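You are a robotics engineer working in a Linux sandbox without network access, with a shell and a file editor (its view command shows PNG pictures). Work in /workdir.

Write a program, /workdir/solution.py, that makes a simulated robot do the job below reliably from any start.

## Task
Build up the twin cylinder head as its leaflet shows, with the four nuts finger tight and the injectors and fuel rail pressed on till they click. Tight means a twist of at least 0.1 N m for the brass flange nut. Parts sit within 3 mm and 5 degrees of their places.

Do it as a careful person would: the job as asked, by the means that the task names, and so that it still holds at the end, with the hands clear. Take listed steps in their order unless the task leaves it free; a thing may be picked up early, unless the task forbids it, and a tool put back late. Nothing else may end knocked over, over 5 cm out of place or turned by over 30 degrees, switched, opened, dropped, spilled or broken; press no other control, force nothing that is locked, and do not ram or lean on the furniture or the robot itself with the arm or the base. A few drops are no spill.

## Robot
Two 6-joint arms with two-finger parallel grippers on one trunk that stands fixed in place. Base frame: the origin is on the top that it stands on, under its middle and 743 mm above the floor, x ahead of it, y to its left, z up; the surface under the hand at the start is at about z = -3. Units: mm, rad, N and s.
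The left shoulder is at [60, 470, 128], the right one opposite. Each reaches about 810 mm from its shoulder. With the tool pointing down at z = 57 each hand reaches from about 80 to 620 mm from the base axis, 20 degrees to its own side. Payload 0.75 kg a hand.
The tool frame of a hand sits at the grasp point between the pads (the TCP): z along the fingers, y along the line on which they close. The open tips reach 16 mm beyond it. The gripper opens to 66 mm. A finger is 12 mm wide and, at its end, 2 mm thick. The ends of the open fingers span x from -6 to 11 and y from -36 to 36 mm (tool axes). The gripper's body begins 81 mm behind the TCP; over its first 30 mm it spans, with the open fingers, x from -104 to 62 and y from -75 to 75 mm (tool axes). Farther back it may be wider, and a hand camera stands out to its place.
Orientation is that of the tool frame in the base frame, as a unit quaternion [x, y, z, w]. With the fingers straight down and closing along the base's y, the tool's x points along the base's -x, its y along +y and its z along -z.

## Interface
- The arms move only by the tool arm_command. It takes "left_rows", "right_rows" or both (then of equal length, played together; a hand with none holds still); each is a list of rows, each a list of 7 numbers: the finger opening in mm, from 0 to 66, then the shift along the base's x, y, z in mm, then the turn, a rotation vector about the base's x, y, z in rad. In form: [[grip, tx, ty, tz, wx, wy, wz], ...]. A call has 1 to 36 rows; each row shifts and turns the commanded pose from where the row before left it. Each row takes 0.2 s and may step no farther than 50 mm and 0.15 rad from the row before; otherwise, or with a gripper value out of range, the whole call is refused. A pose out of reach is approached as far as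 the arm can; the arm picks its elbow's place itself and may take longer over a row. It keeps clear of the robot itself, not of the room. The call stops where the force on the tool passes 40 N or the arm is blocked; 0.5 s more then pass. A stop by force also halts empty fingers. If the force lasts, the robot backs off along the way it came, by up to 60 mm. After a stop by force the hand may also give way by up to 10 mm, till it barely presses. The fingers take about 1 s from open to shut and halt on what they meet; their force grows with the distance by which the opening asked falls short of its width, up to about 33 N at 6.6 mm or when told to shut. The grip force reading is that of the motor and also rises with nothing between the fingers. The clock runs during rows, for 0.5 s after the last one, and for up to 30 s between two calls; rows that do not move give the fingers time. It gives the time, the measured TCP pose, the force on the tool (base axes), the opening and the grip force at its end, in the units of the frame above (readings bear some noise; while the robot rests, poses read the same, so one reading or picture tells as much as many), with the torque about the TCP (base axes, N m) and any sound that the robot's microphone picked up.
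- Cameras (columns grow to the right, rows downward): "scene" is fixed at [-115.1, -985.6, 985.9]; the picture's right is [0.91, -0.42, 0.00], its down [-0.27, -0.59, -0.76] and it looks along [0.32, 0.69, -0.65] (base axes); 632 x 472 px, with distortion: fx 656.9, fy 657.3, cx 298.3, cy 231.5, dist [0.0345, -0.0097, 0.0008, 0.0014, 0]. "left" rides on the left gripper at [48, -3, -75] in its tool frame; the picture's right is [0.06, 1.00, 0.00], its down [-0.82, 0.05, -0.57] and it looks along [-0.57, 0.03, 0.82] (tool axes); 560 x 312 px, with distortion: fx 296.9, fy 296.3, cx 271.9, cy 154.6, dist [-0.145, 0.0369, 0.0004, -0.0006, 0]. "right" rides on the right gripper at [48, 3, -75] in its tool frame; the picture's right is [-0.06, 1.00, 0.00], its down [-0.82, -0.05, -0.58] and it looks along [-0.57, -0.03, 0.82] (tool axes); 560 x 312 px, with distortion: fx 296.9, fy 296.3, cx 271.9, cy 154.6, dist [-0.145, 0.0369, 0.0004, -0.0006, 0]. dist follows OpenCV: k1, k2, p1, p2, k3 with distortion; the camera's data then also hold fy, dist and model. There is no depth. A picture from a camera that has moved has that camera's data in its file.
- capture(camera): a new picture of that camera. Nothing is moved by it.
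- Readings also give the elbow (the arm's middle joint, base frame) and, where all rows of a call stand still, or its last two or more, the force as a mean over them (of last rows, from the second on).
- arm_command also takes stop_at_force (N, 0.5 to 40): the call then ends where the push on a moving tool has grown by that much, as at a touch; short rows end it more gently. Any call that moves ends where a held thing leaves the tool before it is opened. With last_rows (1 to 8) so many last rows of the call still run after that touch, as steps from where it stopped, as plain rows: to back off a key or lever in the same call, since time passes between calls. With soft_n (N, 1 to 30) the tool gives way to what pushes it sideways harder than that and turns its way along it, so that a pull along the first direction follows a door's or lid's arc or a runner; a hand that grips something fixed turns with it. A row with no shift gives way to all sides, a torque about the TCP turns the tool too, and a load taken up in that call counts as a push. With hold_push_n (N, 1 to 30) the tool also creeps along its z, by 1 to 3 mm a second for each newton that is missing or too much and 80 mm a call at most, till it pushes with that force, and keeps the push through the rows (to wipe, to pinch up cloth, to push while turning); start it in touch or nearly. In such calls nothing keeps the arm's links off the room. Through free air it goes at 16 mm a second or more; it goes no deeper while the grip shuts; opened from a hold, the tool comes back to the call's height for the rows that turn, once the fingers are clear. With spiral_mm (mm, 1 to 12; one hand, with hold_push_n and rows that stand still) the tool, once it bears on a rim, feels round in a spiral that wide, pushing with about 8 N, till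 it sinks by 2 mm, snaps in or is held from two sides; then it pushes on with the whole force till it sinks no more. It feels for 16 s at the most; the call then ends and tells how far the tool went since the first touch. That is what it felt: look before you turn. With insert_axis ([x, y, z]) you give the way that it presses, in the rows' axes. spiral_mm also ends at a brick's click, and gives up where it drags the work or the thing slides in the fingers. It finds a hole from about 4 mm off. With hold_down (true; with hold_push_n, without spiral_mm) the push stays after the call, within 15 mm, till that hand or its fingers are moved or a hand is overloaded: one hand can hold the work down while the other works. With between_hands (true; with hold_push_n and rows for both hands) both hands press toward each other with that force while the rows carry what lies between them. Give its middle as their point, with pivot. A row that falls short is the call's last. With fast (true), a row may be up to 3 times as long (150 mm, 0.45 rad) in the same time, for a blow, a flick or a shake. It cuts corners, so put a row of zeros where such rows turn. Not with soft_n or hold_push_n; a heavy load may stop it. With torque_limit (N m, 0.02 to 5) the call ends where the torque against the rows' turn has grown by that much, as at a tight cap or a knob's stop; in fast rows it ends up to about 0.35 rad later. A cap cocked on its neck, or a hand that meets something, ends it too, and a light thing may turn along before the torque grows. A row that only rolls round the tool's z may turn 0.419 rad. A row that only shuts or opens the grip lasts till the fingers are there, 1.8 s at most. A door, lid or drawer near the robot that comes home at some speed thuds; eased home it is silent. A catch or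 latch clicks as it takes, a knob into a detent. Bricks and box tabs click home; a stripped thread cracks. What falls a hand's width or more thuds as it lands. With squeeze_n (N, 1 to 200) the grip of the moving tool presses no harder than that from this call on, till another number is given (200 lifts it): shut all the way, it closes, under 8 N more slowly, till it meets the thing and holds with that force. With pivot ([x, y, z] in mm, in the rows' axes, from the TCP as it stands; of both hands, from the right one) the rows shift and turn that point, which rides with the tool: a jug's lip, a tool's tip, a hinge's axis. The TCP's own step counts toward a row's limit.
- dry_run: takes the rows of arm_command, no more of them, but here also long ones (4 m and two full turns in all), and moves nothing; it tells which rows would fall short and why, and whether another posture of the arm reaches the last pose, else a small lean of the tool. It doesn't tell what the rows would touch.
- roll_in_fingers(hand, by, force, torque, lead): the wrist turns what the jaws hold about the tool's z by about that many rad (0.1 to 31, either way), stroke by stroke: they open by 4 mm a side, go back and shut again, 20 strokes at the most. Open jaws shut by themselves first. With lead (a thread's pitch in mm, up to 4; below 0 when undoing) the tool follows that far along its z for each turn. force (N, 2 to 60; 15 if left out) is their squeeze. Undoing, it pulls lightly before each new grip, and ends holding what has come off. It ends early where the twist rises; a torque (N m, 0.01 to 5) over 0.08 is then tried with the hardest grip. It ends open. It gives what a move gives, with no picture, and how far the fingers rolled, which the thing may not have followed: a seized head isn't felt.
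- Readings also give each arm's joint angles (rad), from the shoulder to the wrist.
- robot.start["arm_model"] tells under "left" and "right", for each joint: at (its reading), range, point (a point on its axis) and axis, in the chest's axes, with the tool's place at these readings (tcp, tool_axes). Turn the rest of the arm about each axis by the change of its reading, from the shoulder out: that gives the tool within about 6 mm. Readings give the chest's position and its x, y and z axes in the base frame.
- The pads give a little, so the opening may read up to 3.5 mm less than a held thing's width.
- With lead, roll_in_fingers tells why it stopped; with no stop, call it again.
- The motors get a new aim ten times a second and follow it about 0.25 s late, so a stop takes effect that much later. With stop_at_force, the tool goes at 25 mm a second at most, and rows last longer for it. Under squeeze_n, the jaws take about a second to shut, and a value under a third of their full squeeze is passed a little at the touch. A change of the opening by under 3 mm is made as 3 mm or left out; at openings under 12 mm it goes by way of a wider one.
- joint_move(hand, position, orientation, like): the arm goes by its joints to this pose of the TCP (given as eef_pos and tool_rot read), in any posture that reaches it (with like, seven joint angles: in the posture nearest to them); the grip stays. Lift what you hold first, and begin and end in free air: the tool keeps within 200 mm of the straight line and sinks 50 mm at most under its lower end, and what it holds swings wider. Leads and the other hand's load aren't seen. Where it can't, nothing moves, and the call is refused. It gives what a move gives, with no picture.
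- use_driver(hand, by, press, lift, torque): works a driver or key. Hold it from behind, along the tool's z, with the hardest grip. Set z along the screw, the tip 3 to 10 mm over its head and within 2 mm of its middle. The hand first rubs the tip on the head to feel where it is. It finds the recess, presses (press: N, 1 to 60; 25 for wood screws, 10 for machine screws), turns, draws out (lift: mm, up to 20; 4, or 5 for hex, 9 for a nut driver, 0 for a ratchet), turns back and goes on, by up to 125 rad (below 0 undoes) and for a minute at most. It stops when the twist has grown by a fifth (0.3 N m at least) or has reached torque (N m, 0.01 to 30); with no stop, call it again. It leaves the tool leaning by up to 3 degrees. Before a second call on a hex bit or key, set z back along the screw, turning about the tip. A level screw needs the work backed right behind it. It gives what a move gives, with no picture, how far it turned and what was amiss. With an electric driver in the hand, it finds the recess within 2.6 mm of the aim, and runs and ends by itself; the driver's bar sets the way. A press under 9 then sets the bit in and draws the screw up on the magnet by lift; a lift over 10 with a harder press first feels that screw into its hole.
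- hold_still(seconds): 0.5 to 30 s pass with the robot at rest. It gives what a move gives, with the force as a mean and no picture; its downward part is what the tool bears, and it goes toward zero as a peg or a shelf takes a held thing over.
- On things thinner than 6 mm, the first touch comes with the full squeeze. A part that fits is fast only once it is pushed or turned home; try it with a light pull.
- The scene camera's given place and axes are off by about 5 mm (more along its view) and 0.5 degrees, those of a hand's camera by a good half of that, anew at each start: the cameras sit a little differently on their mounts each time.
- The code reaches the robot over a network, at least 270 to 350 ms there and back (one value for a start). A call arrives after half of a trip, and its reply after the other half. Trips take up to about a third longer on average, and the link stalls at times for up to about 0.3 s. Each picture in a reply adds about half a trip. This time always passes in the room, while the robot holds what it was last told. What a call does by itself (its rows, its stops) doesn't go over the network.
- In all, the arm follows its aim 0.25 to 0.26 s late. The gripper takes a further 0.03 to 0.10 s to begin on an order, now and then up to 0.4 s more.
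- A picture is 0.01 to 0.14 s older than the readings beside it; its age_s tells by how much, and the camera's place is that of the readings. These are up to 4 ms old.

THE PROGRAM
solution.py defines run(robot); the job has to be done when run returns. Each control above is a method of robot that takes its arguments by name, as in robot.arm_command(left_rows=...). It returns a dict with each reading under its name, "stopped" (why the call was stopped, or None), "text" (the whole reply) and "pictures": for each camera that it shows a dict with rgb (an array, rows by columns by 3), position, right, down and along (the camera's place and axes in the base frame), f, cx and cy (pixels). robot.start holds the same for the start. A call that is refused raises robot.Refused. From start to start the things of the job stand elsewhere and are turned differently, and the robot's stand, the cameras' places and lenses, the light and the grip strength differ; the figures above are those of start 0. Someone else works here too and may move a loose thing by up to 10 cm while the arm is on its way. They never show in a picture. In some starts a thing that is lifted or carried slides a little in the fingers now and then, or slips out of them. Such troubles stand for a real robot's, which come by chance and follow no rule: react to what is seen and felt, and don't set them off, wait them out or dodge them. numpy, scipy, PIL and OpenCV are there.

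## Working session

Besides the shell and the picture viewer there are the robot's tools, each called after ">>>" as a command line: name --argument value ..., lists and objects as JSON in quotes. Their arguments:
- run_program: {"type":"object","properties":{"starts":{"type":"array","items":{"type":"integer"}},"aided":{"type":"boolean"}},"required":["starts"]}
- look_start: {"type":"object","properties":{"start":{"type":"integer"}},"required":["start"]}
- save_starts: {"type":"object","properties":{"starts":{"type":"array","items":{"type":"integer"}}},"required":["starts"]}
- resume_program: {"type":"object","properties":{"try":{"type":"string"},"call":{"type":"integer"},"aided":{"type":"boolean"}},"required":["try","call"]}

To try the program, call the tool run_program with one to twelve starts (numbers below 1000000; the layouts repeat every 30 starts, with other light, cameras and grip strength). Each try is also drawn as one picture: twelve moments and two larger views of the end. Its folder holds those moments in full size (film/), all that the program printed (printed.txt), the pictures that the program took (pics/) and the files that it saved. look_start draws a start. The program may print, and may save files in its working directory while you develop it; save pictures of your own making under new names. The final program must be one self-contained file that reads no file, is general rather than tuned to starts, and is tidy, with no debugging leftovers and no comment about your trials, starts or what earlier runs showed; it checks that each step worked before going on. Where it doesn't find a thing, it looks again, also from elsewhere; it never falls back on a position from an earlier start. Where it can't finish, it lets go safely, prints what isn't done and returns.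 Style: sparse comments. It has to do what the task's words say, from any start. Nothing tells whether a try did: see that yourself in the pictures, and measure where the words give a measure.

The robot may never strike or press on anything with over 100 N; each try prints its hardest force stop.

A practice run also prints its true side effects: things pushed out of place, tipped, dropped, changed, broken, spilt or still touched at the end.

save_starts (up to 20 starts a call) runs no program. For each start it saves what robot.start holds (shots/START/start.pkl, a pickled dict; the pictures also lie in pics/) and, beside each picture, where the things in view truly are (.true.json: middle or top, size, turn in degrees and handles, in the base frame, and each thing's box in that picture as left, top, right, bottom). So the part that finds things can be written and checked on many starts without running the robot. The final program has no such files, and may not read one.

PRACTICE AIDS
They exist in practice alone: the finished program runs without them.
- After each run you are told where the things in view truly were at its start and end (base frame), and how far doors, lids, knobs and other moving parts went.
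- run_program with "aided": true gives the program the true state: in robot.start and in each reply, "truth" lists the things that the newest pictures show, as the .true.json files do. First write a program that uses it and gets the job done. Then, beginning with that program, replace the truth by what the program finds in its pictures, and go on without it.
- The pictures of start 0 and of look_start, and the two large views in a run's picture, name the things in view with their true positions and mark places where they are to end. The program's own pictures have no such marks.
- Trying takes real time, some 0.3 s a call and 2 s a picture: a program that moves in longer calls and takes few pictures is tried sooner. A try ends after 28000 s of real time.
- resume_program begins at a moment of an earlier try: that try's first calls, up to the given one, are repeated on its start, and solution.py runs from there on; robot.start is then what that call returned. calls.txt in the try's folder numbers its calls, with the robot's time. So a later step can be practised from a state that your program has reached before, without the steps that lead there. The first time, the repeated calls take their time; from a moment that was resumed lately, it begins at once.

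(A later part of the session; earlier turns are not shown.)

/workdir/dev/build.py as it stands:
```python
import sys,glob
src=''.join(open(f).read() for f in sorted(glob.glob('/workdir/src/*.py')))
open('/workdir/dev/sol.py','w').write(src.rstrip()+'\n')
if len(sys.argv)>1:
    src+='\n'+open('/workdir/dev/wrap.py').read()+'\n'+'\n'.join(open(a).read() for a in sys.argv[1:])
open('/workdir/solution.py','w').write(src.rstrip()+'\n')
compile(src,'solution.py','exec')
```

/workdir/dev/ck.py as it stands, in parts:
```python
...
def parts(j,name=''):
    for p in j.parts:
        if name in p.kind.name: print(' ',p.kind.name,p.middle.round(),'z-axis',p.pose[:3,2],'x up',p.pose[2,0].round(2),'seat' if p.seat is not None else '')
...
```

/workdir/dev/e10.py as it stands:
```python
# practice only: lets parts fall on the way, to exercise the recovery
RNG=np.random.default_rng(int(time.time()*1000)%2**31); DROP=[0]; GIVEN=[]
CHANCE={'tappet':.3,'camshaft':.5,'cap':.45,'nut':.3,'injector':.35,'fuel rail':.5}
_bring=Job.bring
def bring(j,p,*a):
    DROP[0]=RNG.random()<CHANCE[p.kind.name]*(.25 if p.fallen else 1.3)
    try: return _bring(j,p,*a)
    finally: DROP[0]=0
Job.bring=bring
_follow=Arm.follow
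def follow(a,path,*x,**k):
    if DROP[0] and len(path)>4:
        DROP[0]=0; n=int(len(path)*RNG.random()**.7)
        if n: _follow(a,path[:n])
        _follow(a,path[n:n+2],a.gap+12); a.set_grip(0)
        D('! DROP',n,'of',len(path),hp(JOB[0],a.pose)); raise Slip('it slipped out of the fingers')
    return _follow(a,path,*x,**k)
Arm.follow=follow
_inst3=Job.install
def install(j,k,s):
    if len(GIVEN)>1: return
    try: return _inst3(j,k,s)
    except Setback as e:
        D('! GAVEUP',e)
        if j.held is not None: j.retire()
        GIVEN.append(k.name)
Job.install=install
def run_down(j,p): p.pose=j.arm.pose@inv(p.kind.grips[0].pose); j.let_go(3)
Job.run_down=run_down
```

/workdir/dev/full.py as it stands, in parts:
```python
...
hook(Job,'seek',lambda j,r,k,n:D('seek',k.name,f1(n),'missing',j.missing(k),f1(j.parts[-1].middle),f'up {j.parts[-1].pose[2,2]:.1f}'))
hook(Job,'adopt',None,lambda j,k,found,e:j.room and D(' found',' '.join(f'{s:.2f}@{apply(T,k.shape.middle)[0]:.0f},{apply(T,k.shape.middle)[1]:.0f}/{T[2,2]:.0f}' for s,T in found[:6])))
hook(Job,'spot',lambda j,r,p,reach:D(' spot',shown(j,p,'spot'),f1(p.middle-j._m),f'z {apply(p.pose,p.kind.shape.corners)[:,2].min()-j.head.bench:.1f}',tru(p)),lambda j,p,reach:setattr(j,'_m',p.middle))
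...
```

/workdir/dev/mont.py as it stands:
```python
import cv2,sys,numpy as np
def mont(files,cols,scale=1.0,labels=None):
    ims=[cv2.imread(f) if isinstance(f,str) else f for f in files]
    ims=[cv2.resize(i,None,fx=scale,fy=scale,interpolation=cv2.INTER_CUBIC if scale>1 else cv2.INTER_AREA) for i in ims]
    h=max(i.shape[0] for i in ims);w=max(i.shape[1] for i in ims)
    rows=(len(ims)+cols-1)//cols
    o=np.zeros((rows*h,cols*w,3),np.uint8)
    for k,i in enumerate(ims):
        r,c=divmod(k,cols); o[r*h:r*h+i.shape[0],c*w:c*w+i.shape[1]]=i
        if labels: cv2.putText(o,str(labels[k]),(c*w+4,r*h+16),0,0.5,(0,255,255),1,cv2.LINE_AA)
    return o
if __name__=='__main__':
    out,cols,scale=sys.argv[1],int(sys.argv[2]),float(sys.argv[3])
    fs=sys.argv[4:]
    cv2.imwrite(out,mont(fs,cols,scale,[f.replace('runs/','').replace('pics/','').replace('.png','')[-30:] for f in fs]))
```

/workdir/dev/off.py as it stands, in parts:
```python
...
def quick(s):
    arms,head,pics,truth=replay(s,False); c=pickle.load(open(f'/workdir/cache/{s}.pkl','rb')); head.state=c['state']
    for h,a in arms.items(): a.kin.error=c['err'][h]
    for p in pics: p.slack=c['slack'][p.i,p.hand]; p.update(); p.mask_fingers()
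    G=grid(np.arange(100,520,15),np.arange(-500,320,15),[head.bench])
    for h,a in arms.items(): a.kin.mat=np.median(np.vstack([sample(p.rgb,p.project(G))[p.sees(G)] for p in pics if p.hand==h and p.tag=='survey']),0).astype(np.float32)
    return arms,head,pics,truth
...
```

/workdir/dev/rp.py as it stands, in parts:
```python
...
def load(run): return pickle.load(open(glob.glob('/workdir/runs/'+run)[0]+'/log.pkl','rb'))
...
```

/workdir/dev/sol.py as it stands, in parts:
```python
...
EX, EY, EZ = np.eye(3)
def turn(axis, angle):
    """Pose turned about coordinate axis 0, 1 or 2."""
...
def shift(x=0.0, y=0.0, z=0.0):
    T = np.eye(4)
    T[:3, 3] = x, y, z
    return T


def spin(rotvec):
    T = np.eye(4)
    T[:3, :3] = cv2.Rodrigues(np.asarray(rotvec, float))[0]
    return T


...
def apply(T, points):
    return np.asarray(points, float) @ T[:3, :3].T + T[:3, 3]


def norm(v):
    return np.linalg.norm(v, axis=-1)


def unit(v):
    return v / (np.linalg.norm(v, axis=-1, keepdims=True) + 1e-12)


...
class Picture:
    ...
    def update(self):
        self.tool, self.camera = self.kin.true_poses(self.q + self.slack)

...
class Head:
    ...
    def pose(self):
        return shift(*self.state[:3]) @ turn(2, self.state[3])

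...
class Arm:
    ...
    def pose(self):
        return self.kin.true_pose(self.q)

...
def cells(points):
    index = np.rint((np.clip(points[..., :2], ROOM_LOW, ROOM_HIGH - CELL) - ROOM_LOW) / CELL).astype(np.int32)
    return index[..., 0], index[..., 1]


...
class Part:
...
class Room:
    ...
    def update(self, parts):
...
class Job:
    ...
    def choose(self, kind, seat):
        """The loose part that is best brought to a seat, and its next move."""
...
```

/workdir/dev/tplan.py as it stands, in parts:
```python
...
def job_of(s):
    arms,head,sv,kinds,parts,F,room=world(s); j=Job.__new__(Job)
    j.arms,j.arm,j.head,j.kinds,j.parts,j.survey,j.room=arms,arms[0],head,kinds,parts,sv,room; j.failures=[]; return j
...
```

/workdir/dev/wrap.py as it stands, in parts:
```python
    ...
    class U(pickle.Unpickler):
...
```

```bash
cd /workdir; cat src/c_arm.py; sed -i "s/hook(Job,'adopt',None,lambda j,k,found,e:/hook(Job,'adopt',None,lambda j,k,found:/" dev/full.py; python3 dev/build.py dev/full.py dev/e10.py; mkdir -p /tmp/oldworld; mv /tmp/world*.pkl /tmp/oldworld/; cd dev; (python3 tplan.py 'range(0,15)' > /tmp/tp_a.txt 2>&1 &) ; (python3 tplan.py 'range(15,30)' > /tmp/tp_b.txt 2>&1 &)
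```

```text
# ---------------------------------------------------------------- moving an arm

JOINT_STIFFNESS = np.array([240, 265, 227, 50, 42, 15]) * 1e3  # N mm per rad
JOINT_SAG = np.array([0, 25, 4, 10, 4, 0]) * 1e-3
PAYLOAD_SAG = np.array([0, 3.4, 1.7, 0, 1.5, 0]) * 1e-3  # per N
ENCODER_STEP = 1.53e-3


class Setback(Exception):
    """A step didn't work."""


class Slip(Setback):
    """What was held has left the fingers."""


class Gone(Setback):
    """A part isn't where it was thought to be."""


class Arm:
    def __init__(self, robot, hand):
        self.robot, self.hand = robot, hand
        start = robot.start
        tool = shift(*start[hand + "_eef_pos"])
        tool[:3, :3] = Rotation.from_quat(start[hand + "_tool_rot"]).as_matrix()
        self.kin = Kinematics(hand, start["chest position"], inv(tool) @ camera_pose(start["pictures"][hand]))
        self.clicks = 0
        self.note(start)
        self.aim = self.q.copy()  # where the joints would rest without friction
        self.grip, self.payload = OPEN, 0.0

    def note(self, reply):
        self.q = np.delete(reply[self.hand + "_joint angles"], 2)
        self.gap = reply[self.hand + "_finger_gap"]
        self.clicks += str(reply.get("heard")).count("snap")
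        return reply

    @property
    def pose(self):
        return self.kin.true_pose(self.q)

    def friction(self, q):
        """How far each joint trails its aim."""
        return np.array([1.4, 7.5 + (10.5 + 1.25 * self.payload) * self.kin.loads(q)[1], 7, 1.3, 3, 1.3]) * 1e-3

    def sag(self, q):
        return (JOINT_SAG + self.payload * PAYLOAD_SAG) * self.kin.loads(q)

    def bear(self, payload):
        self.aim += (payload - self.payload) * PAYLOAD_SAG * self.kin.loads(self.aim)
        self.payload = payload

    def command(self, aim):
        return self.kin.read_pose(aim - self.sag(aim))

    def send(self, aims, grip=None, **options):
        """Play these aims of the motors, one a row."""
        self.grip = self.grip if grip is None else float(np.clip(grip, 0, OPEN))
        rows, last = [], self.command(self.aim)
        for aim in aims:
            pose = self.command(aim)
            step = between(last, pose)
            pieces = int(max(norm(step[:3]) / 49, norm(step[3:]) / 0.148)) + 1
            rows += [[self.grip, *(step / pieces).tolist()]] * pieces
            last = pose
        return self.play(rows, aims[-1], **options)

    def play(self, rows, aim, **options):
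        """Run rows that end at this aim; tells why they were stopped, if so."""
        for i in range(0, len(rows), 36):
            reply = self.note(self.robot.arm_command(**{self.hand + "_rows": rows[i:i + 36]}, **options))
            stopped = reply["stopped"] or next((key for key in reply if "out of reach" in key), None)
            if stopped:
                self.aim = self.q + 0.35 * self.sag(self.q)
                if "left the tool" in stopped:
                    raise Slip("it slipped out of the fingers")
                return stopped
        self.aim = aim.copy()

    def follow(self, path, grip=None, free=True, **options):
        """Go through these joint readings, leading each joint by its friction."""
        aims, at, way = [], self.q.copy(), np.zeros(6)
        turned = self.q.copy()
        for q in path:
            moves = np.abs(q - at) > 0.6 * ENCODER_STEP
            turned = np.where(moves & (np.sign(q - at) != way), at, turned)
            way = np.where(moves, np.sign(q - at), way)
            if not aims and len(path) > 1:
                aims.append(np.where(way, at + way * self.friction(at), self.aim))
            at = np.where(moves | (np.sign(q - at) == way), q, at)
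            aims.append(np.where(way, at + way * self.friction(q), self.aim))
        stopped = self.send(aims, grip, **options)
        if free and stopped:
            raise Setback("the arm was blocked")
        if free:
            slid = way * (self.q - turned) > 1.5 * ENCODER_STEP
            slid |= way * (self.aim - self.q) > self.friction(self.q)
            surprise = slid * (self.q + way * self.friction(self.q) - self.aim)
            self.aim += surprise * (0.55 if norm(self.kin.jacobian(self.q)[:3] @ surprise) < 2.5 else 0.9)

    def solve(self, goal):
        """Joint readings for a true pose; where the shoulder is too weak to rise, the tool tilts a little instead."""
        q = self.kin.solve(goal)
        if q[1] < self.q[1] and self.kin.overload(goal, self.payload) > 0.35:
            slope = self.kin.jacobian(q) * np.repeat([1, 20], 3)[:, None]
            others = np.linalg.lstsq(np.delete(slope, 1, 1), -slope[:, 1], rcond=None)[0]
            q += np.insert(others, 1, 1) * min(self.q[1] - q[1], 0.06)
        return q

    def glide(self, goal, stride=15.0, grip=None, free=True):
        """Go to a true pose along a straight line."""
        start = self.pose
        step = between(start, goal)
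        count = int(max(norm(step[:3]), 200 * norm(step[3:])) / stride) + 1
        path = [self.solve(moved(start, step * (i + 1) / count)) for i in range(count)]
        if np.abs(np.diff([self.q] + path, axis=0)).max() > 1:
            raise Setback("the wrist is at its limit")
        self.follow(path + path[-1:], grip, free)

    def swing(self, stops, pace=1.0):
        """Joint readings along even turns of all joints from stop to stop."""
        path = []
        for start, goal in zip([self.q] + stops, stops):
            poses = [self.kin.read_pose(q) for q in np.linspace(start, goal, 5)]
            steps = np.array([between(a, b) for a, b in zip(poses, poses[1:])])
            rows = 4 * max(norm(steps[:, :3]).max() / 44, norm(steps[:, 3:]).max() / 0.14) / pace
            if rows > 0.05:
                count = int(rows) + 1
                path += [start + share / count * (goal - start) for share in np.r_[np.arange(count) + 0.5, count]]
        return path + stops[-1:]

    def settle(self, goal, within=0.6, level=1.0):
        """Creep up to a true pose in free air."""
        q = self.solve(goal)
        for attempt in range(5):
            miss = between(self.pose, goal) / (1 + 0.12 * attempt)
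            if norm(miss[:2]) < within and abs(miss[2]) < level and norm(miss[3:]) < 0.015:
                break
            self.follow([q])

    def aim_for(self, force):
        strain = self.kin.jacobian(self.q)[:3].T @ force / JOINT_STIFFNESS
        return self.q + strain + np.clip(strain / 0.002, -1, 1) * self.friction(self.q)

    def press(self, force):
        """Bear on what the tool touches with this force; tells why it was stopped, if so."""
        goal = self.aim_for(force)
        return self.send(list(np.linspace(self.aim, goal, 4)[1:]) + [goal] * 2)

    def stir(self, down, aside):
        """Bear down lightly while pushing to all sides in turn."""
        pushes = np.vstack([ring(share * aside, 10, -down) for share in (0.4, 0.7, 1)] + [-down * EZ] * 2)
        self.send([self.aim_for(force) for force in pushes])

    def relax(self):
        self.send([self.q])

    def twist(self, angle, feed=0.0, stride=0.41, **options):
        """Roll about the tool's axis while sinking by feed; tells why it was stopped, if so."""
        count = int(abs(angle) / stride) + 1
        sink = np.linalg.solve(self.kin.jacobian(self.q), [0, 0, -feed, 0, 0, 0])
        row = [self.grip, 0.0, 0.0, -feed / count, *(self.command(self.aim)[:3, 2] * angle / count).tolist()]
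        return self.play([row] * count, self.aim + sink + np.eye(6)[5] * self.kin.side * angle, **options)

    def set_grip(self, grip):
        self.send([self.aim], grip)

    def look(self):
        return Picture(self.robot.capture(camera=self.hand)["pictures"][self.hand], self.kin, self.gap)

    def posture(self, point, roll=0.0, lean=0.0, sway=0.0):
        """Tool pointing down at a point, leaned away from the shoulder and sideways, and rolled."""
        way = point[:2] - self.kin.shoulder[:2]
        return (shift(*point) @ turn(2, np.arctan2(way[1], way[0])) @ turn(1, -lean) @ turn(0, sway) @ DOWN
                @ turn(2, self.kin.side * roll))

    def around(self, heading, reach, z):
        """A point by its place round the shoulder; headings count toward the other arm."""
        return np.r_[self.kin.shoulder[:2] + reach * np.array([np.cos(heading), self.kin.side * np.sin(heading)]), z]

    def view(self, posture, distance, slant=0.36):
        """Draw a posture back till its point lies in the clear part of the hand's picture."""
        return posture @ shift(*-(self.kin.mount[:3, 3] + distance * np.array([-np.sin(slant), 0, np.cos(slant)])))
```

```bash
cd /workdir; cat > dev/tflip.py <<'EOF'
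# plans for parts lying on each of their rests at random free spots
from tplan import *
rng=np.random.default_rng(int(sys.argv[2]) if len(sys.argv)>2 else 0)
for s in eval(sys.argv[1]):
    j=job_of(s); t0=time.time(); print('start',s)
    for k in j.kinds:
        G=j.head.pose@k.seats[0]; mine=[p for p in j.parts if p.kind is k]; out=[]
        for p in mine[1:]: j.parts.remove(p)
        p=mine[0]; p.fallen=True
        for r,rest in enumerate(k.rests):
            if r<k.usual_rests and not k.weight or r<k.raised_rests: continue
            o=[]
            for _ in range(3):
                j.room.update([q for q in j.parts if q is not p])
                for _ in range(500):
                    T=shift(rng.uniform(80,480),rng.uniform(-420,420),j.head.bench)@turn(2,rng.uniform(0,7))@rest
                    if (j.room.near[cells(apply(T,k.shape.specks))]<j.head.bench+1).all(): break
                p.pose=T; txt=''
                for it in range(5):
                    try: _,m=j.choose(k,G)
                    except Setback as e: txt+=f'X({T[0,3]:.0f},{T[1,3]:.0f})'; break
                    txt+=m.arm.hand[0].upper()+f'{m.cost:.0f}'; j.arm=m.arm
                    p.pose=m.target
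                    if m.seats: break
                    rs=[(abs((m.target[2,:3]@x[2,:3])-1),i) for i,x in enumerate(np.array(k.rests)[:,None]@k.twins) for x in x]
                    if min(rs)[0]>1e-3 and m.target[2,3]<j.head.bench+40:
                        txt+='t'
                        x=min((x for x in (np.array(k.rests)[:,None]@k.twins).reshape(-1,4,4)),key=lambda x:-m.target[2,:3]@x[2,:3])
                        a,b=m.target[:3,:3]@x[2,:3],EZ; w=np.cross(a,b); w=unit(w)*np.arccos(a@b)
                        P=shift(*p.middle)@spin(w)@shift(*-p.middle)@p.pose; p.pose=shift(z=j.head.bench-apply(P,k.shape.corners)[:,2].min())@P
                o.append(txt)
            out.append(f'r{r}: '+' '.join(o))
        print('  ',k.name,' | '.join(out),flush=True)
        j.parts.remove(p)
        for seat in k.seats: q=Part(k,j.head.pose@seat); q.seat=q.pose; j.parts.append(q)
EOF
sleep 560; cat /tmp/tp_a.txt /tmp/tp_b.txt | cut -c1-260
```

```text
0 tap R0 L8R0 L1 R11L0 | cam L11(g30 T11.0/11.3) | cap R8L0 R3 | nut R8L0 R8L0 R0 R5 | inj R16L1 R23R1 | fue R7 44s
1 tap L0 L0 L0 L1 | cam L0(g40 T11.0/11.0) | cap L1 R0 | nut L4 R7L0 R0 R0 | inj R14L1 R23R13L1 | fue R14L5 34s
2 tap L0 L0 L0 L2 | cam L0(g40 T11.0/11.0) | cap R9L0 R11 | nut L0 L0 R0 R0 | inj R22L12L1 R23R13L1 | fue R18L5 43s
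3 tap L2 L1 L0 R3 | cam L6(g31 T11.0/11.0) | cap L0 R0 | nut L0 R8L0 R0 R0 | inj R12L1 L20R1 | fue R15L6 27s
4 tap L2 L1 L1 L1 | cam L7(g35 T11.0/11.0) | cap R7L0 R3 | nut L1 R7L0 R4 R10R0 | inj R12L1 L23R12R0 | fue R6 35s
5 tap L1 L0 L0 L2 | cam L21(g45 T11.3/11.0 to 486,369)L0(g40 T11.0/11.0) | cap R9L0 R4 | nut L0 R8L0 R0 R1 | inj R12L0 R21R11L0 | fue L12 33s
6 tap L7R0 L2 L1 L10 | cam L17(g31 T11.0/11.7) | cap R8L0 R17<g34 0 -0.55> | nut R7L0 R8L0 R0 R13R0 | inj R21R12L1 R22R12R0 | fue R14R5 48s
7 tap L1 L1 L2 L3 | cam L1(g43 T11.0/11.0) | cap R11L0 R4 | nut L0 L1 R0 L14R0 | inj R12L0 R12L0 | fue L13L5 27s
15 tap R0 R1 L7 L8R0 | cam L13(g38 T11.0/11.0 to 150,-37)R0(g40 T11.0/11.0) | cap R0 R1 | nut R0 R2 R9R0 R10R0 | inj R12R0 R21R12R1 | fue R11 42s
16 tap L1 L0 L0 L2 | cam L1(g38 T11.0/11.0) | cap R8L0 R11 | nut L0 R7L0 R1 R10R0 | inj L11L0 R17L0 | fue R8 35s
17 tap L7R0 L2 L1 L0 | cam L2(g37 T11.0/11.0) | cap R2 R2 | nut R1 L0 R1 R1 | inj R13L1 R37<g61 3.4 0>R3 | fue R17R5 34s
18 tap L7R0 L1 L0 L12L0 | cam L2(g36 T11.0/11.0) | cap R10L0 R17 | nut L0 L0 R0 R3 | inj R22R12L1 R19R1 | fue R7 43s
19 tap L1 L0 L0 L0 | cam L1(g41 T11.0/11.0) | cap R7L0 R2 | nut R7L0 R8L0 R5 R10R0 | inj R14L1 R41<g281 3.4 0>L1 | fue R6 39s
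20 tap L2 L2 L1 L2 | cam L4(g30 T11.0/11.0) | cap L0 R0 | nut L3 R8L0 R0 R0 | inj R15L1 R21R0 | fue R9 23s
21 tap L1 L2 L2 L12L0 | cam L0(g40 T11.0/11.0) | cap R3 L6 | nut R7L0 R7L0 R0 R1 | inj R14L1 R16L1 | fue R13L5 29s
22 tap L3 L2 L1 L0 | cam L21(g41 T11.0/11.0 to 150,63)L12(g31 T11.0/11.5) | cap L4 R1 | nut L0 R8L0 R0 R0 | inj R12L0 R13R0 | fue R5 29s
```

```bash
cd /workdir; sleep 480; cat /tmp/tp_a.txt /tmp/tp_b.txt | grep -c .; cat /tmp/tp_a.txt /tmp/tp_b.txt | grep X; cat > /tmp/cmp.py <<'EOF'
import pickle,numpy as np
N=[4,1,2,4,2,1]
for s in range(30):
    try: A=pickle.load(open(f'/tmp/oldworld/world{s}.pkl','rb')); B=pickle.load(open(f'/tmp/world{s}.pkl','rb'))
    except Exception as e: print(s,'missing'); continue
    o=[]
    for n,a,b in zip(N,A,B):
        d=max(min(np.linalg.norm(T[:3,3]-U[:3,3]) for _,U in a[:n]) for _,T in b[:n])
        o.append(f'{d:4.1f} {b[n-1][0]:.2f}/{b[n][0] if len(b)>n else 0:.2f}')
    print(s,' | '.join(o))
EOF
python3 /tmp/cmp.py
```

```text
30
0  0.0 0.58/0.23 |  0.0 0.57/0.44 |  0.1 0.92/0.37 |  0.0 0.46/0.27 |  0.0 0.35/0.12 |  0.0 0.63/0.27
1  0.0 0.61/0.30 |  0.0 0.58/0.38 |  0.7 0.95/0.39 |  0.0 0.53/0.20 |  0.0 0.36/0.00 |  0.0 0.56/0.27
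2  0.6 0.56/0.25 |  0.3 0.43/0.21 |  0.1 0.92/0.41 |  0.0 0.43/0.29 |  0.0 0.39/0.00 |  0.0 0.61/0.23
3  0.0 0.55/0.30 |  0.0 0.49/0.34 |  0.2 0.91/0.33 |  0.0 0.40/0.21 |  0.0 0.40/0.00 |  0.0 0.63/0.25
4  0.0 0.56/0.18 |  3.1 0.48/0.36 |  0.1 0.90/0.35 |  0.0 0.41/0.26 |  0.0 0.42/0.00 |  0.0 0.62/0.36
5  0.0 0.60/0.24 |  0.0 0.44/0.25 |  0.7 0.86/0.39 |  0.0 0.53/0.26 |  0.0 0.36/0.00 |  0.0 0.70/0.24
6  0.0 0.56/0.28 |  5.2 0.46/0.28 |  0.2 0.90/0.33 |  0.0 0.54/0.26 |  0.0 0.43/0.00 |  0.0 0.56/0.29
7  0.0 0.62/0.18 |  0.0 0.46/0.29 |  0.1 0.88/0.34 |  0.0 0.55/0.26 |  0.0 0.43/0.00 |  0.0 0.61/0.20
8  0.0 0.57/0.33 |  1.2 0.53/0.51 | 99.0 0.92/0.38 |  0.0 0.43/0.20 |  0.0 0.35/0.00 |  0.0 0.71/0.26
9  0.0 0.59/0.21 |  0.0 0.60/0.53 |  0.0 0.91/0.42 |  0.0 0.40/0.24 |  3.4 0.32/0.00 |  0.0 0.46/0.29
10  0.0 0.56/0.31 |  0.0 0.64/0.53 |  0.7 0.89/0.44 |  0.0 0.38/0.19 |  0.0 0.36/0.00 |  0.0 0.77/0.30
11  0.0 0.57/0.34 |  0.0 0.59/0.50 |  0.1 0.88/0.39 |  0.0 0.35/0.18 |  0.0 0.38/0.00 |  0.0 0.70/0.28
12  0.0 0.57/0.21 |  0.0 0.47/0.26 |  0.0 0.88/0.34 |  0.0 0.40/0.21 |  0.0 0.36/0.00 |  0.0 0.72/0.33
13  0.0 0.61/0.21 |  1.4 0.47/0.33 |  0.6 0.92/0.33 |  0.0 0.45/0.31 |  0.6 0.40/0.00 |  0.0 0.54/0.36
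14  0.0 0.63/0.22 |  0.7 0.49/0.26 |  0.1 0.91/0.38 |  0.0 0.48/0.17 |  0.0 0.34/0.00 |  0.0 0.62/0.30
15  0.0 0.57/0.21 |  0.0 0.45/0.32 |  0.1 0.91/0.34 |  0.0 0.30/0.21 |  1.2 0.33/0.00 |  0.0 0.59/0.25
16  0.0 0.58/0.22 |  0.0 0.61/0.46 |  0.3 0.89/0.44 |  0.0 0.45/0.20 |  0.0 0.43/0.00 |  0.0 0.60/0.46
17  0.6 0.61/0.21 |  0.0 0.58/0.40 |  0.6 0.93/0.38 |  0.0 0.42/0.19 |  1.1 0.35/0.00 |  0.0 0.68/0.30
18  0.0 0.60/0.24 |  0.2 0.64/0.50 |  0.0 0.90/0.42 |  0.0 0.34/0.28 |  0.0 0.29/0.00 |  0.0 0.50/0.29
19  0.0 0.62/0.21 |  1.2 0.45/0.28 |  0.0 0.90/0.39 |  0.0 0.38/0.16 |  0.0 0.38/0.00 |  0.0 0.55/0.46
20  0.0 0.62/0.22 |  1.4 0.57/0.46 |  0.1 0.94/0.46 |  0.0 0.50/0.25 |  2.3 0.38/0.00 |  0.0 0.70/0.22
21  0.0 0.61/0.25 |  0.5 0.50/0.30 |  0.1 0.91/0.42 |  0.0 0.50/0.16 |  0.0 0.36/0.00 |  0.0 0.67/0.28
22  0.0 0.59/0.26 |  0.1 0.48/0.31 |  0.0 0.90/0.35 |  0.6 0.45/0.24 |  0.0 0.35/0.00 |  0.0 0.55/0.35
23  0.0 0.60/0.26 |  0.0 0.52/0.35 |  0.1 0.91/0.36 |  0.0 0.37/0.26 |  0.0 0.37/0.00 |  0.0 0.72/0.28
24  0.0 0.60/0.29 |  0.0 0.61/0.38 |  0.1 0.92/0.43 |  0.0 0.43/0.23 |  0.0 0.35/0.00 |  0.0 0.68/0.24
25  0.0 0.62/0.25 |  0.0 0.60/0.51 |  0.0 0.96/0.42 |  0.0 0.48/0.26 |  0.0 0.34/0.00 |  0.0 0.64/0.31
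26  0.0 0.62/0.24 |  0.0 0.45/0.25 |  0.4 0.90/0.42 |  0.0 0.56/0.22 |  1.3 0.33/0.00 |  0.0 0.66/0.25
27  0.0 0.59/0.28 |  0.1 0.67/0.52 |  0.1 0.84/0.47 |  0.0 0.44/0.33 |  0.0 0.39/0.00 |  0.0 0.70/0.26
28  0.0 0.58/0.27 |  0.0 0.46/0.21 |  0.0 0.94/0.35 |  0.0 0.50/0.15 |  0.0 0.41/0.00 |  1.0 0.71/0.24
29  0.0 0.59/0.21 |  0.0 0.45/0.34 |  1.1 0.89/0.49 |  0.0 0.43/0.28 |  0.0 0.34/0.00 |  0.0 0.66/0.26
```

```bash
cd /workdir/dev; cat > /tmp/c8.py <<'EOF'
import sys; sys.path.insert(0,'/workdir/dev')
from off import *
arms,head,pics,truth=quick(8)
for f in ('/tmp/oldworld/world8.pkl','/tmp/world8.pkl'):
    print([(round(s,2),T[:3,3].round()) for s,T in pickle.load(open(f,'rb'))[2][:4]])
print([(t['name'],t['centre']) for t in (truth.values() if isinstance(truth,dict) else truth) if 'cap' in t['name']])
EOF
python3 /tmp/c8.py; (python3 tflip.py '[0,5]' > /tmp/tf_a.txt 2>&1 &) ; timeout 500 python3 tflip.py '[17,22]' 1 > /tmp/tf_b.txt 2>&1; cat /tmp/tf_a.txt /tmp/tf_b.txt
```

```text
[(np.float64(0.91), array([ 364., -382.,   -7.])), (np.float64(0.41), array([46.,  4., -7.])), (np.float64(0.38), array([243.,  80.,  -7.])), (np.float64(0.3), array([319., 581.,  -7.]))]
[(np.float64(0.92), array([ 364., -383.,   -7.])), (np.float64(0.92), array([ 298., -457.,   -7.])), (np.float64(0.38), array([244.,  80.,  -7.])), (np.float64(0.3), array([296.,  64.,  -7.]))]
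[('cam bearing cap', [360.0, -385.0, 1.0]), ('cam bearing cap', [294.0, -459.0, 1.0])]
start 0
   tappet r1: L17R0 R12R0 L13R0 | r2: R22R11R0 R23R11R0 L23R11R0
   camshaft r1: R4 L11R4 L9 | r2: R12R4 R12R4 L12R4 | r3: R2 L8 R2 | r4: R24R14R2 L27L17R3 R23R14R2 | r5: L17R3 R19R2 L24L16R3
   cap r1: L29tR0 R25tR0 L25tR0 | r2: L129tL25tR0 L131tL26tR0 L129tL25tR0
   nut r1: L41R0 L35R0 R25R0 | r2: R44R25R0 L45R25R0 R43R25R0
   injector r2: R26tR209tR316R26tR209t R26tR209tR316R26tR209t L46R26tR209tR316R26t
   fuel rail r1: L5 L2 R2 | r2: L28tR5 R27tR5 R27tR5
start 5
   tappet r1: R5 L12L5 R12R5 | r2: L16L5 L16L5 R17R5
   camshaft r1: L0 L0 R25L0 | r2: L1 R30L0 L6 | r3: R28L2 L2 R26L0 | r4: R47R37R26L0 R47R38R26L0 R47R37R26L0 | r5: R39R26L0 R38R26L0 R45R37R26L0
   cap r1: L25tR0 R25tR0 L25tR0 | r2: R49tR25tR0 L50tL25tR0 R49tR25tR0
   nut r1: R25R0 R25R0 L47L26R0 | r2: R44R25R0 R43R25R0 L45L26R0
   injector r2: R27tR197tR197tR197tR197t R41tR222R27tR197tR197t L32tL197tL197tL197tL197t
start 17
   tappet r1: R20R11R0 L19L12R0 L19L12R0 | r2: R23R11R0 R23R11R0 R22R11R0
   camshaft r1: L4 L2 R0 | r2: R2 R3 L5 | r3: L2 R2 R2 | r4: L25L16L2 L27L16L2 L26L16L2 | r5: L19L2 L22L14L2 L22L14L2
   cap r1: R104tR0 L108tR0 R104tR0 | r2: R210tR104tR0 L208tL104tR0 R208tR104tR0
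   nut r1: L31R0 R44R25R0 L43L26R0 | r2: R44R25R0 R44R25R0 L45L26R0
   injector r2: L35tR196tR196tR196tR196t L41tR228R29tR334R29t R33tR330R29tR334R29t
   fuel rail r1: R0 L0 L0 | r2: R27tR5 L30tR7 R32tR5
start 22
   tappet r1: L12R5 R28L5 L13L5 | r2: R17R6 R17R6 L19R6
   camshaft r1: L16 R21L12 R26L13 | r2: L22L14 L22L12 R22L12 | r3: L13 L12 R20L12 | r4: L37L27L12 R43R35R25L12 L34L24L12 | r5: R32R20 L25L12 L31L24L12
   cap r1: R25tR0 R25tR0 R25tR0 | r2: L50tR25tR0 R50tR25tR0 L50tL26tR0
   nut r1: L40R0 R25R0 R25R0 | r2: R44R25R0 R44R25R0 R44R25R0
   injector r2: L31tR229R25tR229R25t R29tR197tR197tR197tR197t R25tR229R25tR229R25t
   fuel rail r1: L1 R0 R0 | r2: L25tR5 R25tR5 R28tR5
```

```bash
cd /workdir; pkill -f tflip; sed -i "s/if min(rs)\[0\]>1e-3 and m.target/if k.teeters and min(rs)[0]>1e-3 and m.target/" dev/tflip.py; python3 dev/build.py dev/full.py dev/e10.py
```

```text
(no output)
```

>>> run_program --starts '[160,161,163,164,165,166]' --aided true

```text
start 160: the program ran to its end; ended at 2481 s after 1068 calls; force stops 0; side effects: none; picture: runs/042_start160/film.png
truly, at the start (base frame, mm): shimmed tappet middle [199.0, 30.0, 7.0], turned -163.0 degrees; shimmed tappet middle [318.0, 236.0, 7.0], turned 168.0 degrees; shimmed tappet middle [196.0, 134.0, 7.0], turned -96.0 degrees; shimmed tappet middle [412.0, 311.0, 7.0], turned -163.0 degrees; camshaft middle [355.0, 111.0, 32.0], turned -174.0 degrees; cam bearing cap middle [220.0, -557.0, 4.0], turned 154.0 degrees; cam bearing cap middle [476.0, -45.0, 4.0], turned 22.0 degrees; brass flange nut middle [505.0, -294.0, 1.0], turned -22.0 degrees; brass flange nut middle [311.0, -276.0, 1.0], turned 80.0 degrees; brass flange nut middle [645.0, -333.0, 1.0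], turned -167.0 degrees; brass flange nut middle [347.0, -467.0, 1.0], turned -142.0 degrees; port injector middle [438.0, -558.0, 4.0], turned -145.0 degrees; port injector middle [484.0, -423.0, 4.0], turned 11.0 degrees; fuel rail middle [467.0, -189.0, 5.0], turned -106.0 degrees; cylinder head leaflet middle [650.0, -70.0, 136.0], turned -85.0 degrees; long lead boot middle [222.0, 352.0, 5.0], turned 6.0 degrees
truly, at the end (base frame, mm): shimmed tappet middle [347.0, -172.0, 68.0], turned 60.0 degrees; shimmed tappet middle [338.0, -98.0, 68.0], turned -60.0 degrees; shimmed tappet middle [342.0, -136.0, 68.0], turned 52.0 degrees; shimmed tappet middle [334.0, -62.0, 68.0], turned 107.0 degrees; camshaft middle [338.0, -99.0, 96.0], turned -84.0 degrees; cam bearing cap middle [351.0, -204.0, 105.0], turned 96.0 degrees; brass flange nut middle [329.0, -207.0, 126.0], turned -105.0 degrees; brass flange nut middle [371.0, -202.0, 126.0], turned 72.0 degrees; port injector middle [271.0, -162.0, 53.0], turned -85.0 degrees; fuel rail middle [270.0, -125.0, 87.0], turned 96.0 degrees; long lead boot middle [263.0, 364.0, 5.0], turned 6.0 degrees; long lead boot middle [222.0, 352.0, 5.0], turned 6.0 degrees; long lead boot middle [180.0, 355.0, 5.0], turned 6.0 degrees; long lead boot middle [139.0, 342.0, 5.0], turned 6.0 degrees; firing order chart middle [558.0, 632.0, 124.0], turned -84.0 degrees
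The cylinder head is built up.

start 161: the program ran to its end; ended at 1825 s after 813 calls; force stops 0; side effects: ch rail was dropped, not set down; ch tappet0 was dropped, not set down; ch camshaft was dropped, not set down; picture: runs/042_start161/film.png
truly, at the start (base frame, mm): shimmed tappet middle [252.0, 204.0, 4.0], turned -168.0 degrees; shimmed tappet middle [187.0, 102.0, 4.0], turned -51.0 degrees; shimmed tappet middle [486.0, -5.0, 4.0], turned 81.0 degrees; shimmed tappet middle [513.0, -63.0, 4.0], turned 45.0 degrees; camshaft middle [385.0, 102.0, 31.0], turned -177.0 degrees; cam bearing cap middle [555.0, -443.0, 0.0], turned 109.0 degrees; cam bearing cap middle [480.0, -187.0, 0.0], turned -11.0 degrees; brass flange nut middle [348.0, -587.0, -3.0], turned -178.0 degrees; brass flange nut middle [484.0, -118.0, -3.0], turned 44.0 degrees; brass flange nut middle [475.0, -269.0, -3.0], turned -64.0 degrees; brass flange nut middle [167.0, -185.0, -3.0], turned 131.0 degrees; port injector middle [540.0, -171.0, 0.0], turned -97.0 degrees; port injector middle [454.0, -516.0, 0.0], turned -49.0 degrees; fuel rail middle [327.0, -406.0, 1.0], turned -174.0 degrees; long lead boot middle [263.0, 349.0, 0.0], turned 3.0 degrees; long lead boot middle [304.0, 360.0, 0.0], turned 3.0 degrees
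truly, at the end (base frame, mm): shimmed tappet middle [354.0, -64.0, 71.0], turned 87.0 degrees; shimmed tappet middle [357.0, -103.0, 71.0], turned -121.0 degrees; shimmed tappet middle [360.0, -147.0, 71.0], turned -84.0 degrees; shimmed tappet middle [362.0, -186.0, 71.0], turned -69.0 degrees; camshaft middle [357.0, -104.0, 102.0], turned -87.0 degrees; cam bearing cap middle [352.0, -28.0, 112.0], turned -87.0 degrees; cam bearing cap middle [363.0, -222.0, 112.0], turned 94.0 degrees; brass flange nut middle [329.0, -29.0, 134.0], turned -30.0 degrees; brass flange nut middle [388.0, -220.0, 134.0], turned -172.0 degrees; brass flange nut middle [340.0, -223.0, 134.0], turned -107.0 degrees; brass flange nut middle [376.0, -26.0, 134.0], turned -94.0 degrees; port injector middle [279.0, -171.0, 55.0], turned -88.0 degrees; port injector middle [274.0, -89.0, 55.0], turned -86.0 degrees; fuel rail middle [281.0, -130.0, 92.0], turned 93.0 degrees; long lead boot middle [304.0, 360.0, 0.0], turned 3.0 degrees; long lead boot middle [263.0, 349.0, 0.0], turned 3.0 degrees
The cylinder head is built up.

start 163: the program ran to its end; ended at 2782 s after 1065 calls; force stops 1, the hardest at 40 N; side effects: none; picture: runs/042_start163/film.png
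truly, at the start (base frame, mm): shimmed tappet middle [202.0, 210.0, 4.0], turned -49.0 degrees; shimmed tappet middle [87.0, -78.0, 4.0], turned 64.0 degrees; shimmed tappet middle [191.0, 85.0, 4.0], turned -151.0 degrees; shimmed tappet middle [163.0, 28.0, 4.0], turned 30.0 degrees; camshaft middle [474.0, 125.0, 13.0], turned 91.0 degrees; cam bearing cap middle [450.0, -293.0, 0.0], turned 136.0 degrees; cam bearing cap middle [226.0, -298.0, 0.0], turned -80.0 degrees; brass flange nut middle [508.0, -436.0, -3.0], turned -91.0 degrees; brass flange nut middle [221.0, -411.0, -3.0], turned -111.0 degrees; brass flange nut middle [155.0, -86.0, -3.0], turned -33.0 degrees; brass flange nut middle [353.0, -378.0, -3.0], turned 132.0 degrees; port injector middle [114.0, -314.0, 0.0], turned 117.0 degrees; port injector middle [210.0, -215.0, 0.0], turned -19.0 degrees; fuel rail middle [388.0, -498.0, 1.0], turned -92.0 degrees; long lead boot middle [306.0, 336.0, 2.0], turned 0.0 degrees; firing order chart middle [631.0, 566.0, 128.0], turned -90.0 degrees
truly, at the end (base frame, mm): shimmed tappet middle [326.0, -97.0, 64.0], turned -11.0 degrees; shimmed tappet middle [325.0, -171.0, 64.0], turned 179.0 degrees; shimmed tappet middle [325.0, -132.0, 64.0], turned 91.0 degrees; shimmed tappet middle [325.0, -206.0, 64.0], turned 55.0 degrees; camshaft middle [326.0, -133.0, 92.0], turned -90.0 degrees; cam bearing cap middle [324.0, -239.0, 101.0], turned 90.0 degrees; cam bearing cap middle [327.0, -64.0, 101.0], turned 89.0 degrees; brass flange nut middle [637.0, -350.0, -3.0], turned -99.0 degrees; brass flange nut middle [346.0, -239.0, 122.0], turned 129.0 degrees; brass flange nut middle [347.0, -64.0, 122.0], turned -35.0 degrees; brass flange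 nut middle [303.0, -239.0, 122.0], turned 134.0 degrees; port injector middle [252.0, -114.0, 49.0], turned -92.0 degrees; port injector middle [234.0, -289.0, 0.0], turned -69.0 degrees; fuel rail middle [256.0, -151.0, 83.0], turned 90.0 degrees; long lead boot middle [306.0, 336.0, 2.0], turned 0.0 degrees; long lead boot middle [264.0, 328.0, 2.0], turned 0.0 degrees
The cylinder head is built up.

start 164: the program ran to its end; ended at 6228 s after 2457 calls; force stops 3, the hardest at 51 N; side effects: ch camshaft was dropped, not set down; ch rail was dropped, not set down; picture: runs/042_start164/film.png
truly, at the start (base frame, mm): shimmed tappet middle [279.0, 239.0, 11.0], turned 121.0 degrees; shimmed tappet middle [293.0, 173.0, 11.0], turned -74.0 degrees; shimmed tappet middle [466.0, -15.0, 11.0], turned 69.0 degrees; shimmed tappet middle [451.0, -119.0, 11.0], turned -167.0 degrees; camshaft middle [292.0, 37.0, 21.0], turned 0.0 degrees; cam bearing cap middle [132.0, -230.0, 8.0], turned 109.0 degrees; cam bearing cap middle [484.0, -253.0, 8.0], turned 38.0 degrees; brass flange nut middle [520.0, -368.0, 5.0], turned -44.0 degrees; brass flange nut middle [246.0, -402.0, 5.0], turned 135.0 degrees; brass flange nut middle [543.0, -460.0, 5.0], turned -59.0 degrees; brass flange nut middle [285.0, -483.0, 5.0], turned 155.0 degrees; port injector middle [508.0, -170.0, 8.0], turned -175.0 degrees; port injector middle [363.0, -365.0, 8.0], turned 51.0 degrees; fuel rail middle [284.0, -590.0, 9.0], turned 55.0 degrees; long lead boot middle [303.0, 358.0, 9.0], turned 2.0 degrees; long lead boot middle [261.0, 349.0, 9.0], turned 2.0 degrees
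truly, at the end (base frame, mm): shimmed tappet middle [341.0, -71.0, 74.0], turned 80.0 degrees; shimmed tappet middle [343.0, -148.0, 74.0], turned -61.0 degrees; shimmed tappet middle [342.0, -107.0, 74.0], turned -107.0 degrees; camshaft middle [342.0, -109.0, 103.0], turned -88.0 degrees; cam bearing cap middle [345.0, -218.0, 112.0], turned 92.0 degrees; cam bearing cap middle [340.0, -37.0, 112.0], turned -88.0 degrees; brass flange nut middle [323.0, -219.0, 134.0], turned 15.0 degrees; brass flange nut middle [362.0, -36.0, 134.0], turned 147.0 degrees; brass flange nut middle [368.0, -218.0, 134.0], turned -49.0 degrees; port injector middle [267.0, -169.0, 59.0], turned -88.0 degrees; port injector middle [265.0, -92.0, 59.0], turned -89.0 degrees; fuel rail middle [270.0, -130.0, 94.0], turned 92.0 degrees; long lead boot middle [303.0, 358.0, 9.0], turned 2.0 degrees; long lead boot middle [261.0, 349.0, 9.0], turned 2.0 degrees; long lead boot middle [219.0, 355.0, 9.0], turned 2.0 degrees; long lead boot middle [177.0, 346.0, 9.0], turned 2.0 degrees
The cylinder head is built up.

start 165: the program ran to its end; ended at 2192 s after 940 calls; force stops 0; side effects: ch rail was dropped, not set down; ch camshaft was dropped, not set down; picture: runs/042_start165/film.png
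truly, at the start (base frame, mm): shimmed tappet middle [394.0, 216.0, 6.0], turned 155.0 degrees; shimmed tappet middle [198.0, -109.0, 6.0], turned -97.0 degrees; shimmed tappet middle [363.0, 274.0, 6.0], turned 147.0 degrees; shimmed tappet middle [474.0, -58.0, 6.0], turned -10.0 degrees; camshaft middle [298.0, 38.0, 19.0], turned -156.0 degrees; cam bearing cap middle [421.0, -348.0, 2.0], turned -137.0 degrees; cam bearing cap middle [451.0, -507.0, 2.0], turned -173.0 degrees; brass flange nut middle [193.0, -461.0, -1.0], turned -105.0 degrees; brass flange nut middle [278.0, -362.0, -1.0], turned -26.0 degrees; brass flange nut middle [200.0, -410.0, -1.0], turned 98.0 degrees; brass flange nut middle [461.0, -213.0, -1.0], turned 86.0 degrees; port injector middle [528.0, -485.0, 2.0], turned 64.0 degrees; port injector middle [473.0, -147.0, 2.0], turned -78.0 degrees; fuel rail middle [548.0, -249.0, 3.0], turned -97.0 degrees; long lead boot middle [296.0, 347.0, 3.0], turned 4.0 degrees; firing order chart middle [602.0, 602.0, 125.0], turned -86.0 degrees
truly, at the end (base frame, mm): shimmed tappet middle [353.0, -117.0, 70.0], turned 77.0 degrees; shimmed tappet middle [359.0, -196.0, 70.0], turned 46.0 degrees; shimmed tappet middle [350.0, -79.0, 70.0], turned 67.0 degrees; shimmed tappet middle [356.0, -158.0, 70.0], turned 135.0 degrees; camshaft middle [353.0, -119.0, 100.0], turned -86.0 degrees; cam bearing cap middle [348.0, -44.0, 110.0], turned -86.0 degrees; cam bearing cap middle [360.0, -231.0, 110.0], turned 95.0 degrees; brass flange nut middle [338.0, -232.0, 131.0], turned 134.0 degrees; brass flange nut middle [325.0, -46.0, 131.0], turned 88.0 degrees; brass flange nut middle [371.0, -43.0, 131.0], turned 145.0 degrees; brass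 flange nut middle [384.0, -229.0, 131.0], turned 67.0 degrees; port injector middle [273.0, -103.0, 55.0], turned -84.0 degrees; port injector middle [278.0, -182.0, 55.0], turned -88.0 degrees; fuel rail middle [280.0, -143.0, 90.0], turned -86.0 degrees; long lead boot middle [296.0, 347.0, 3.0], turned 4.0 degrees; long lead boot middle [171.0, 330.0, 3.0], turned 4.0 degrees
The cylinder head is built up.

start 166: the program ran to its end; ended at 2404 s after 964 calls; force stops 1, the hardest at 40 N; side effects: none; picture: runs/042_start166/film.png
truly, at the start (base frame, mm): shimmed tappet middle [179.0, 229.0, 13.0], turned -128.0 degrees; shimmed tappet middle [551.0, 373.0, 13.0], turned 18.0 degrees; shimmed tappet middle [521.0, 112.0, 13.0], turned -112.0 degrees; shimmed tappet middle [403.0, 399.0, 13.0], turned 3.0 degrees; camshaft middle [410.0, 270.0, 41.0], turned 179.0 degrees; cam bearing cap middle [401.0, -117.0, 9.0], turned -78.0 degrees; cam bearing cap middle [381.0, -215.0, 9.0], turned 163.0 degrees; brass flange nut middle [609.0, -202.0, 6.0], turned -77.0 degrees; brass flange nut middle [160.0, -213.0, 6.0], turned 163.0 degrees; brass flange nut middle [246.0, -256.0, 6.0], turned -99.0 degrees; brass flange nut middle [204.0, 65.0, 6.0], turned 31.0 degrees; port injector middle [77.0, -62.0, 9.0], turned 98.0 degrees; port injector middle [96.0, -283.0, 9.0], turned -177.0 degrees; fuel rail middle [432.0, -388.0, 10.0], turned 17.0 degrees; cylinder head leaflet middle [672.0, 89.0, 136.0], turned -94.0 degrees
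truly, at the end (base frame, mm): shimmed tappet middle [365.0, -16.0, 81.0], turned 165.0 degrees; shimmed tappet middle [366.0, 24.0, 81.0], turned 94.0 degrees; shimmed tappet middle [366.0, 68.0, 81.0], turned -12.0 degrees; shimmed tappet middle [367.0, 109.0, 81.0], turned 118.0 degrees; camshaft middle [367.0, 66.0, 113.0], turned -91.0 degrees; cam bearing cap middle [365.0, -53.0, 123.0], turned 89.0 degrees; cam bearing cap middle [369.0, 145.0, 123.0], turned -90.0 degrees; brass flange nut middle [492.0, -96.0, 7.0], turned 89.0 degrees; brass flange nut middle [340.0, -53.0, 147.0], turned -36.0 degrees; brass flange nut middle [392.0, 145.0, 147.0], turned 108.0 degrees; brass flange nut middle [344.0, 146.0, 147.0], turned -76.0 degrees; port injector middle [283.0, 90.0, 65.0], turned -93.0 degrees; port injector middle [282.0, 5.0, 65.0], turned -94.0 degrees; fuel rail middle [287.0, 47.0, 103.0], turned -91.0 degrees; long lead boot middle [307.0, 526.0, 9.0], turned -1.0 degrees; long lead boot middle [349.0, 533.0, 9.0], turned -1.0 degrees
The cylinder head is built up.
```

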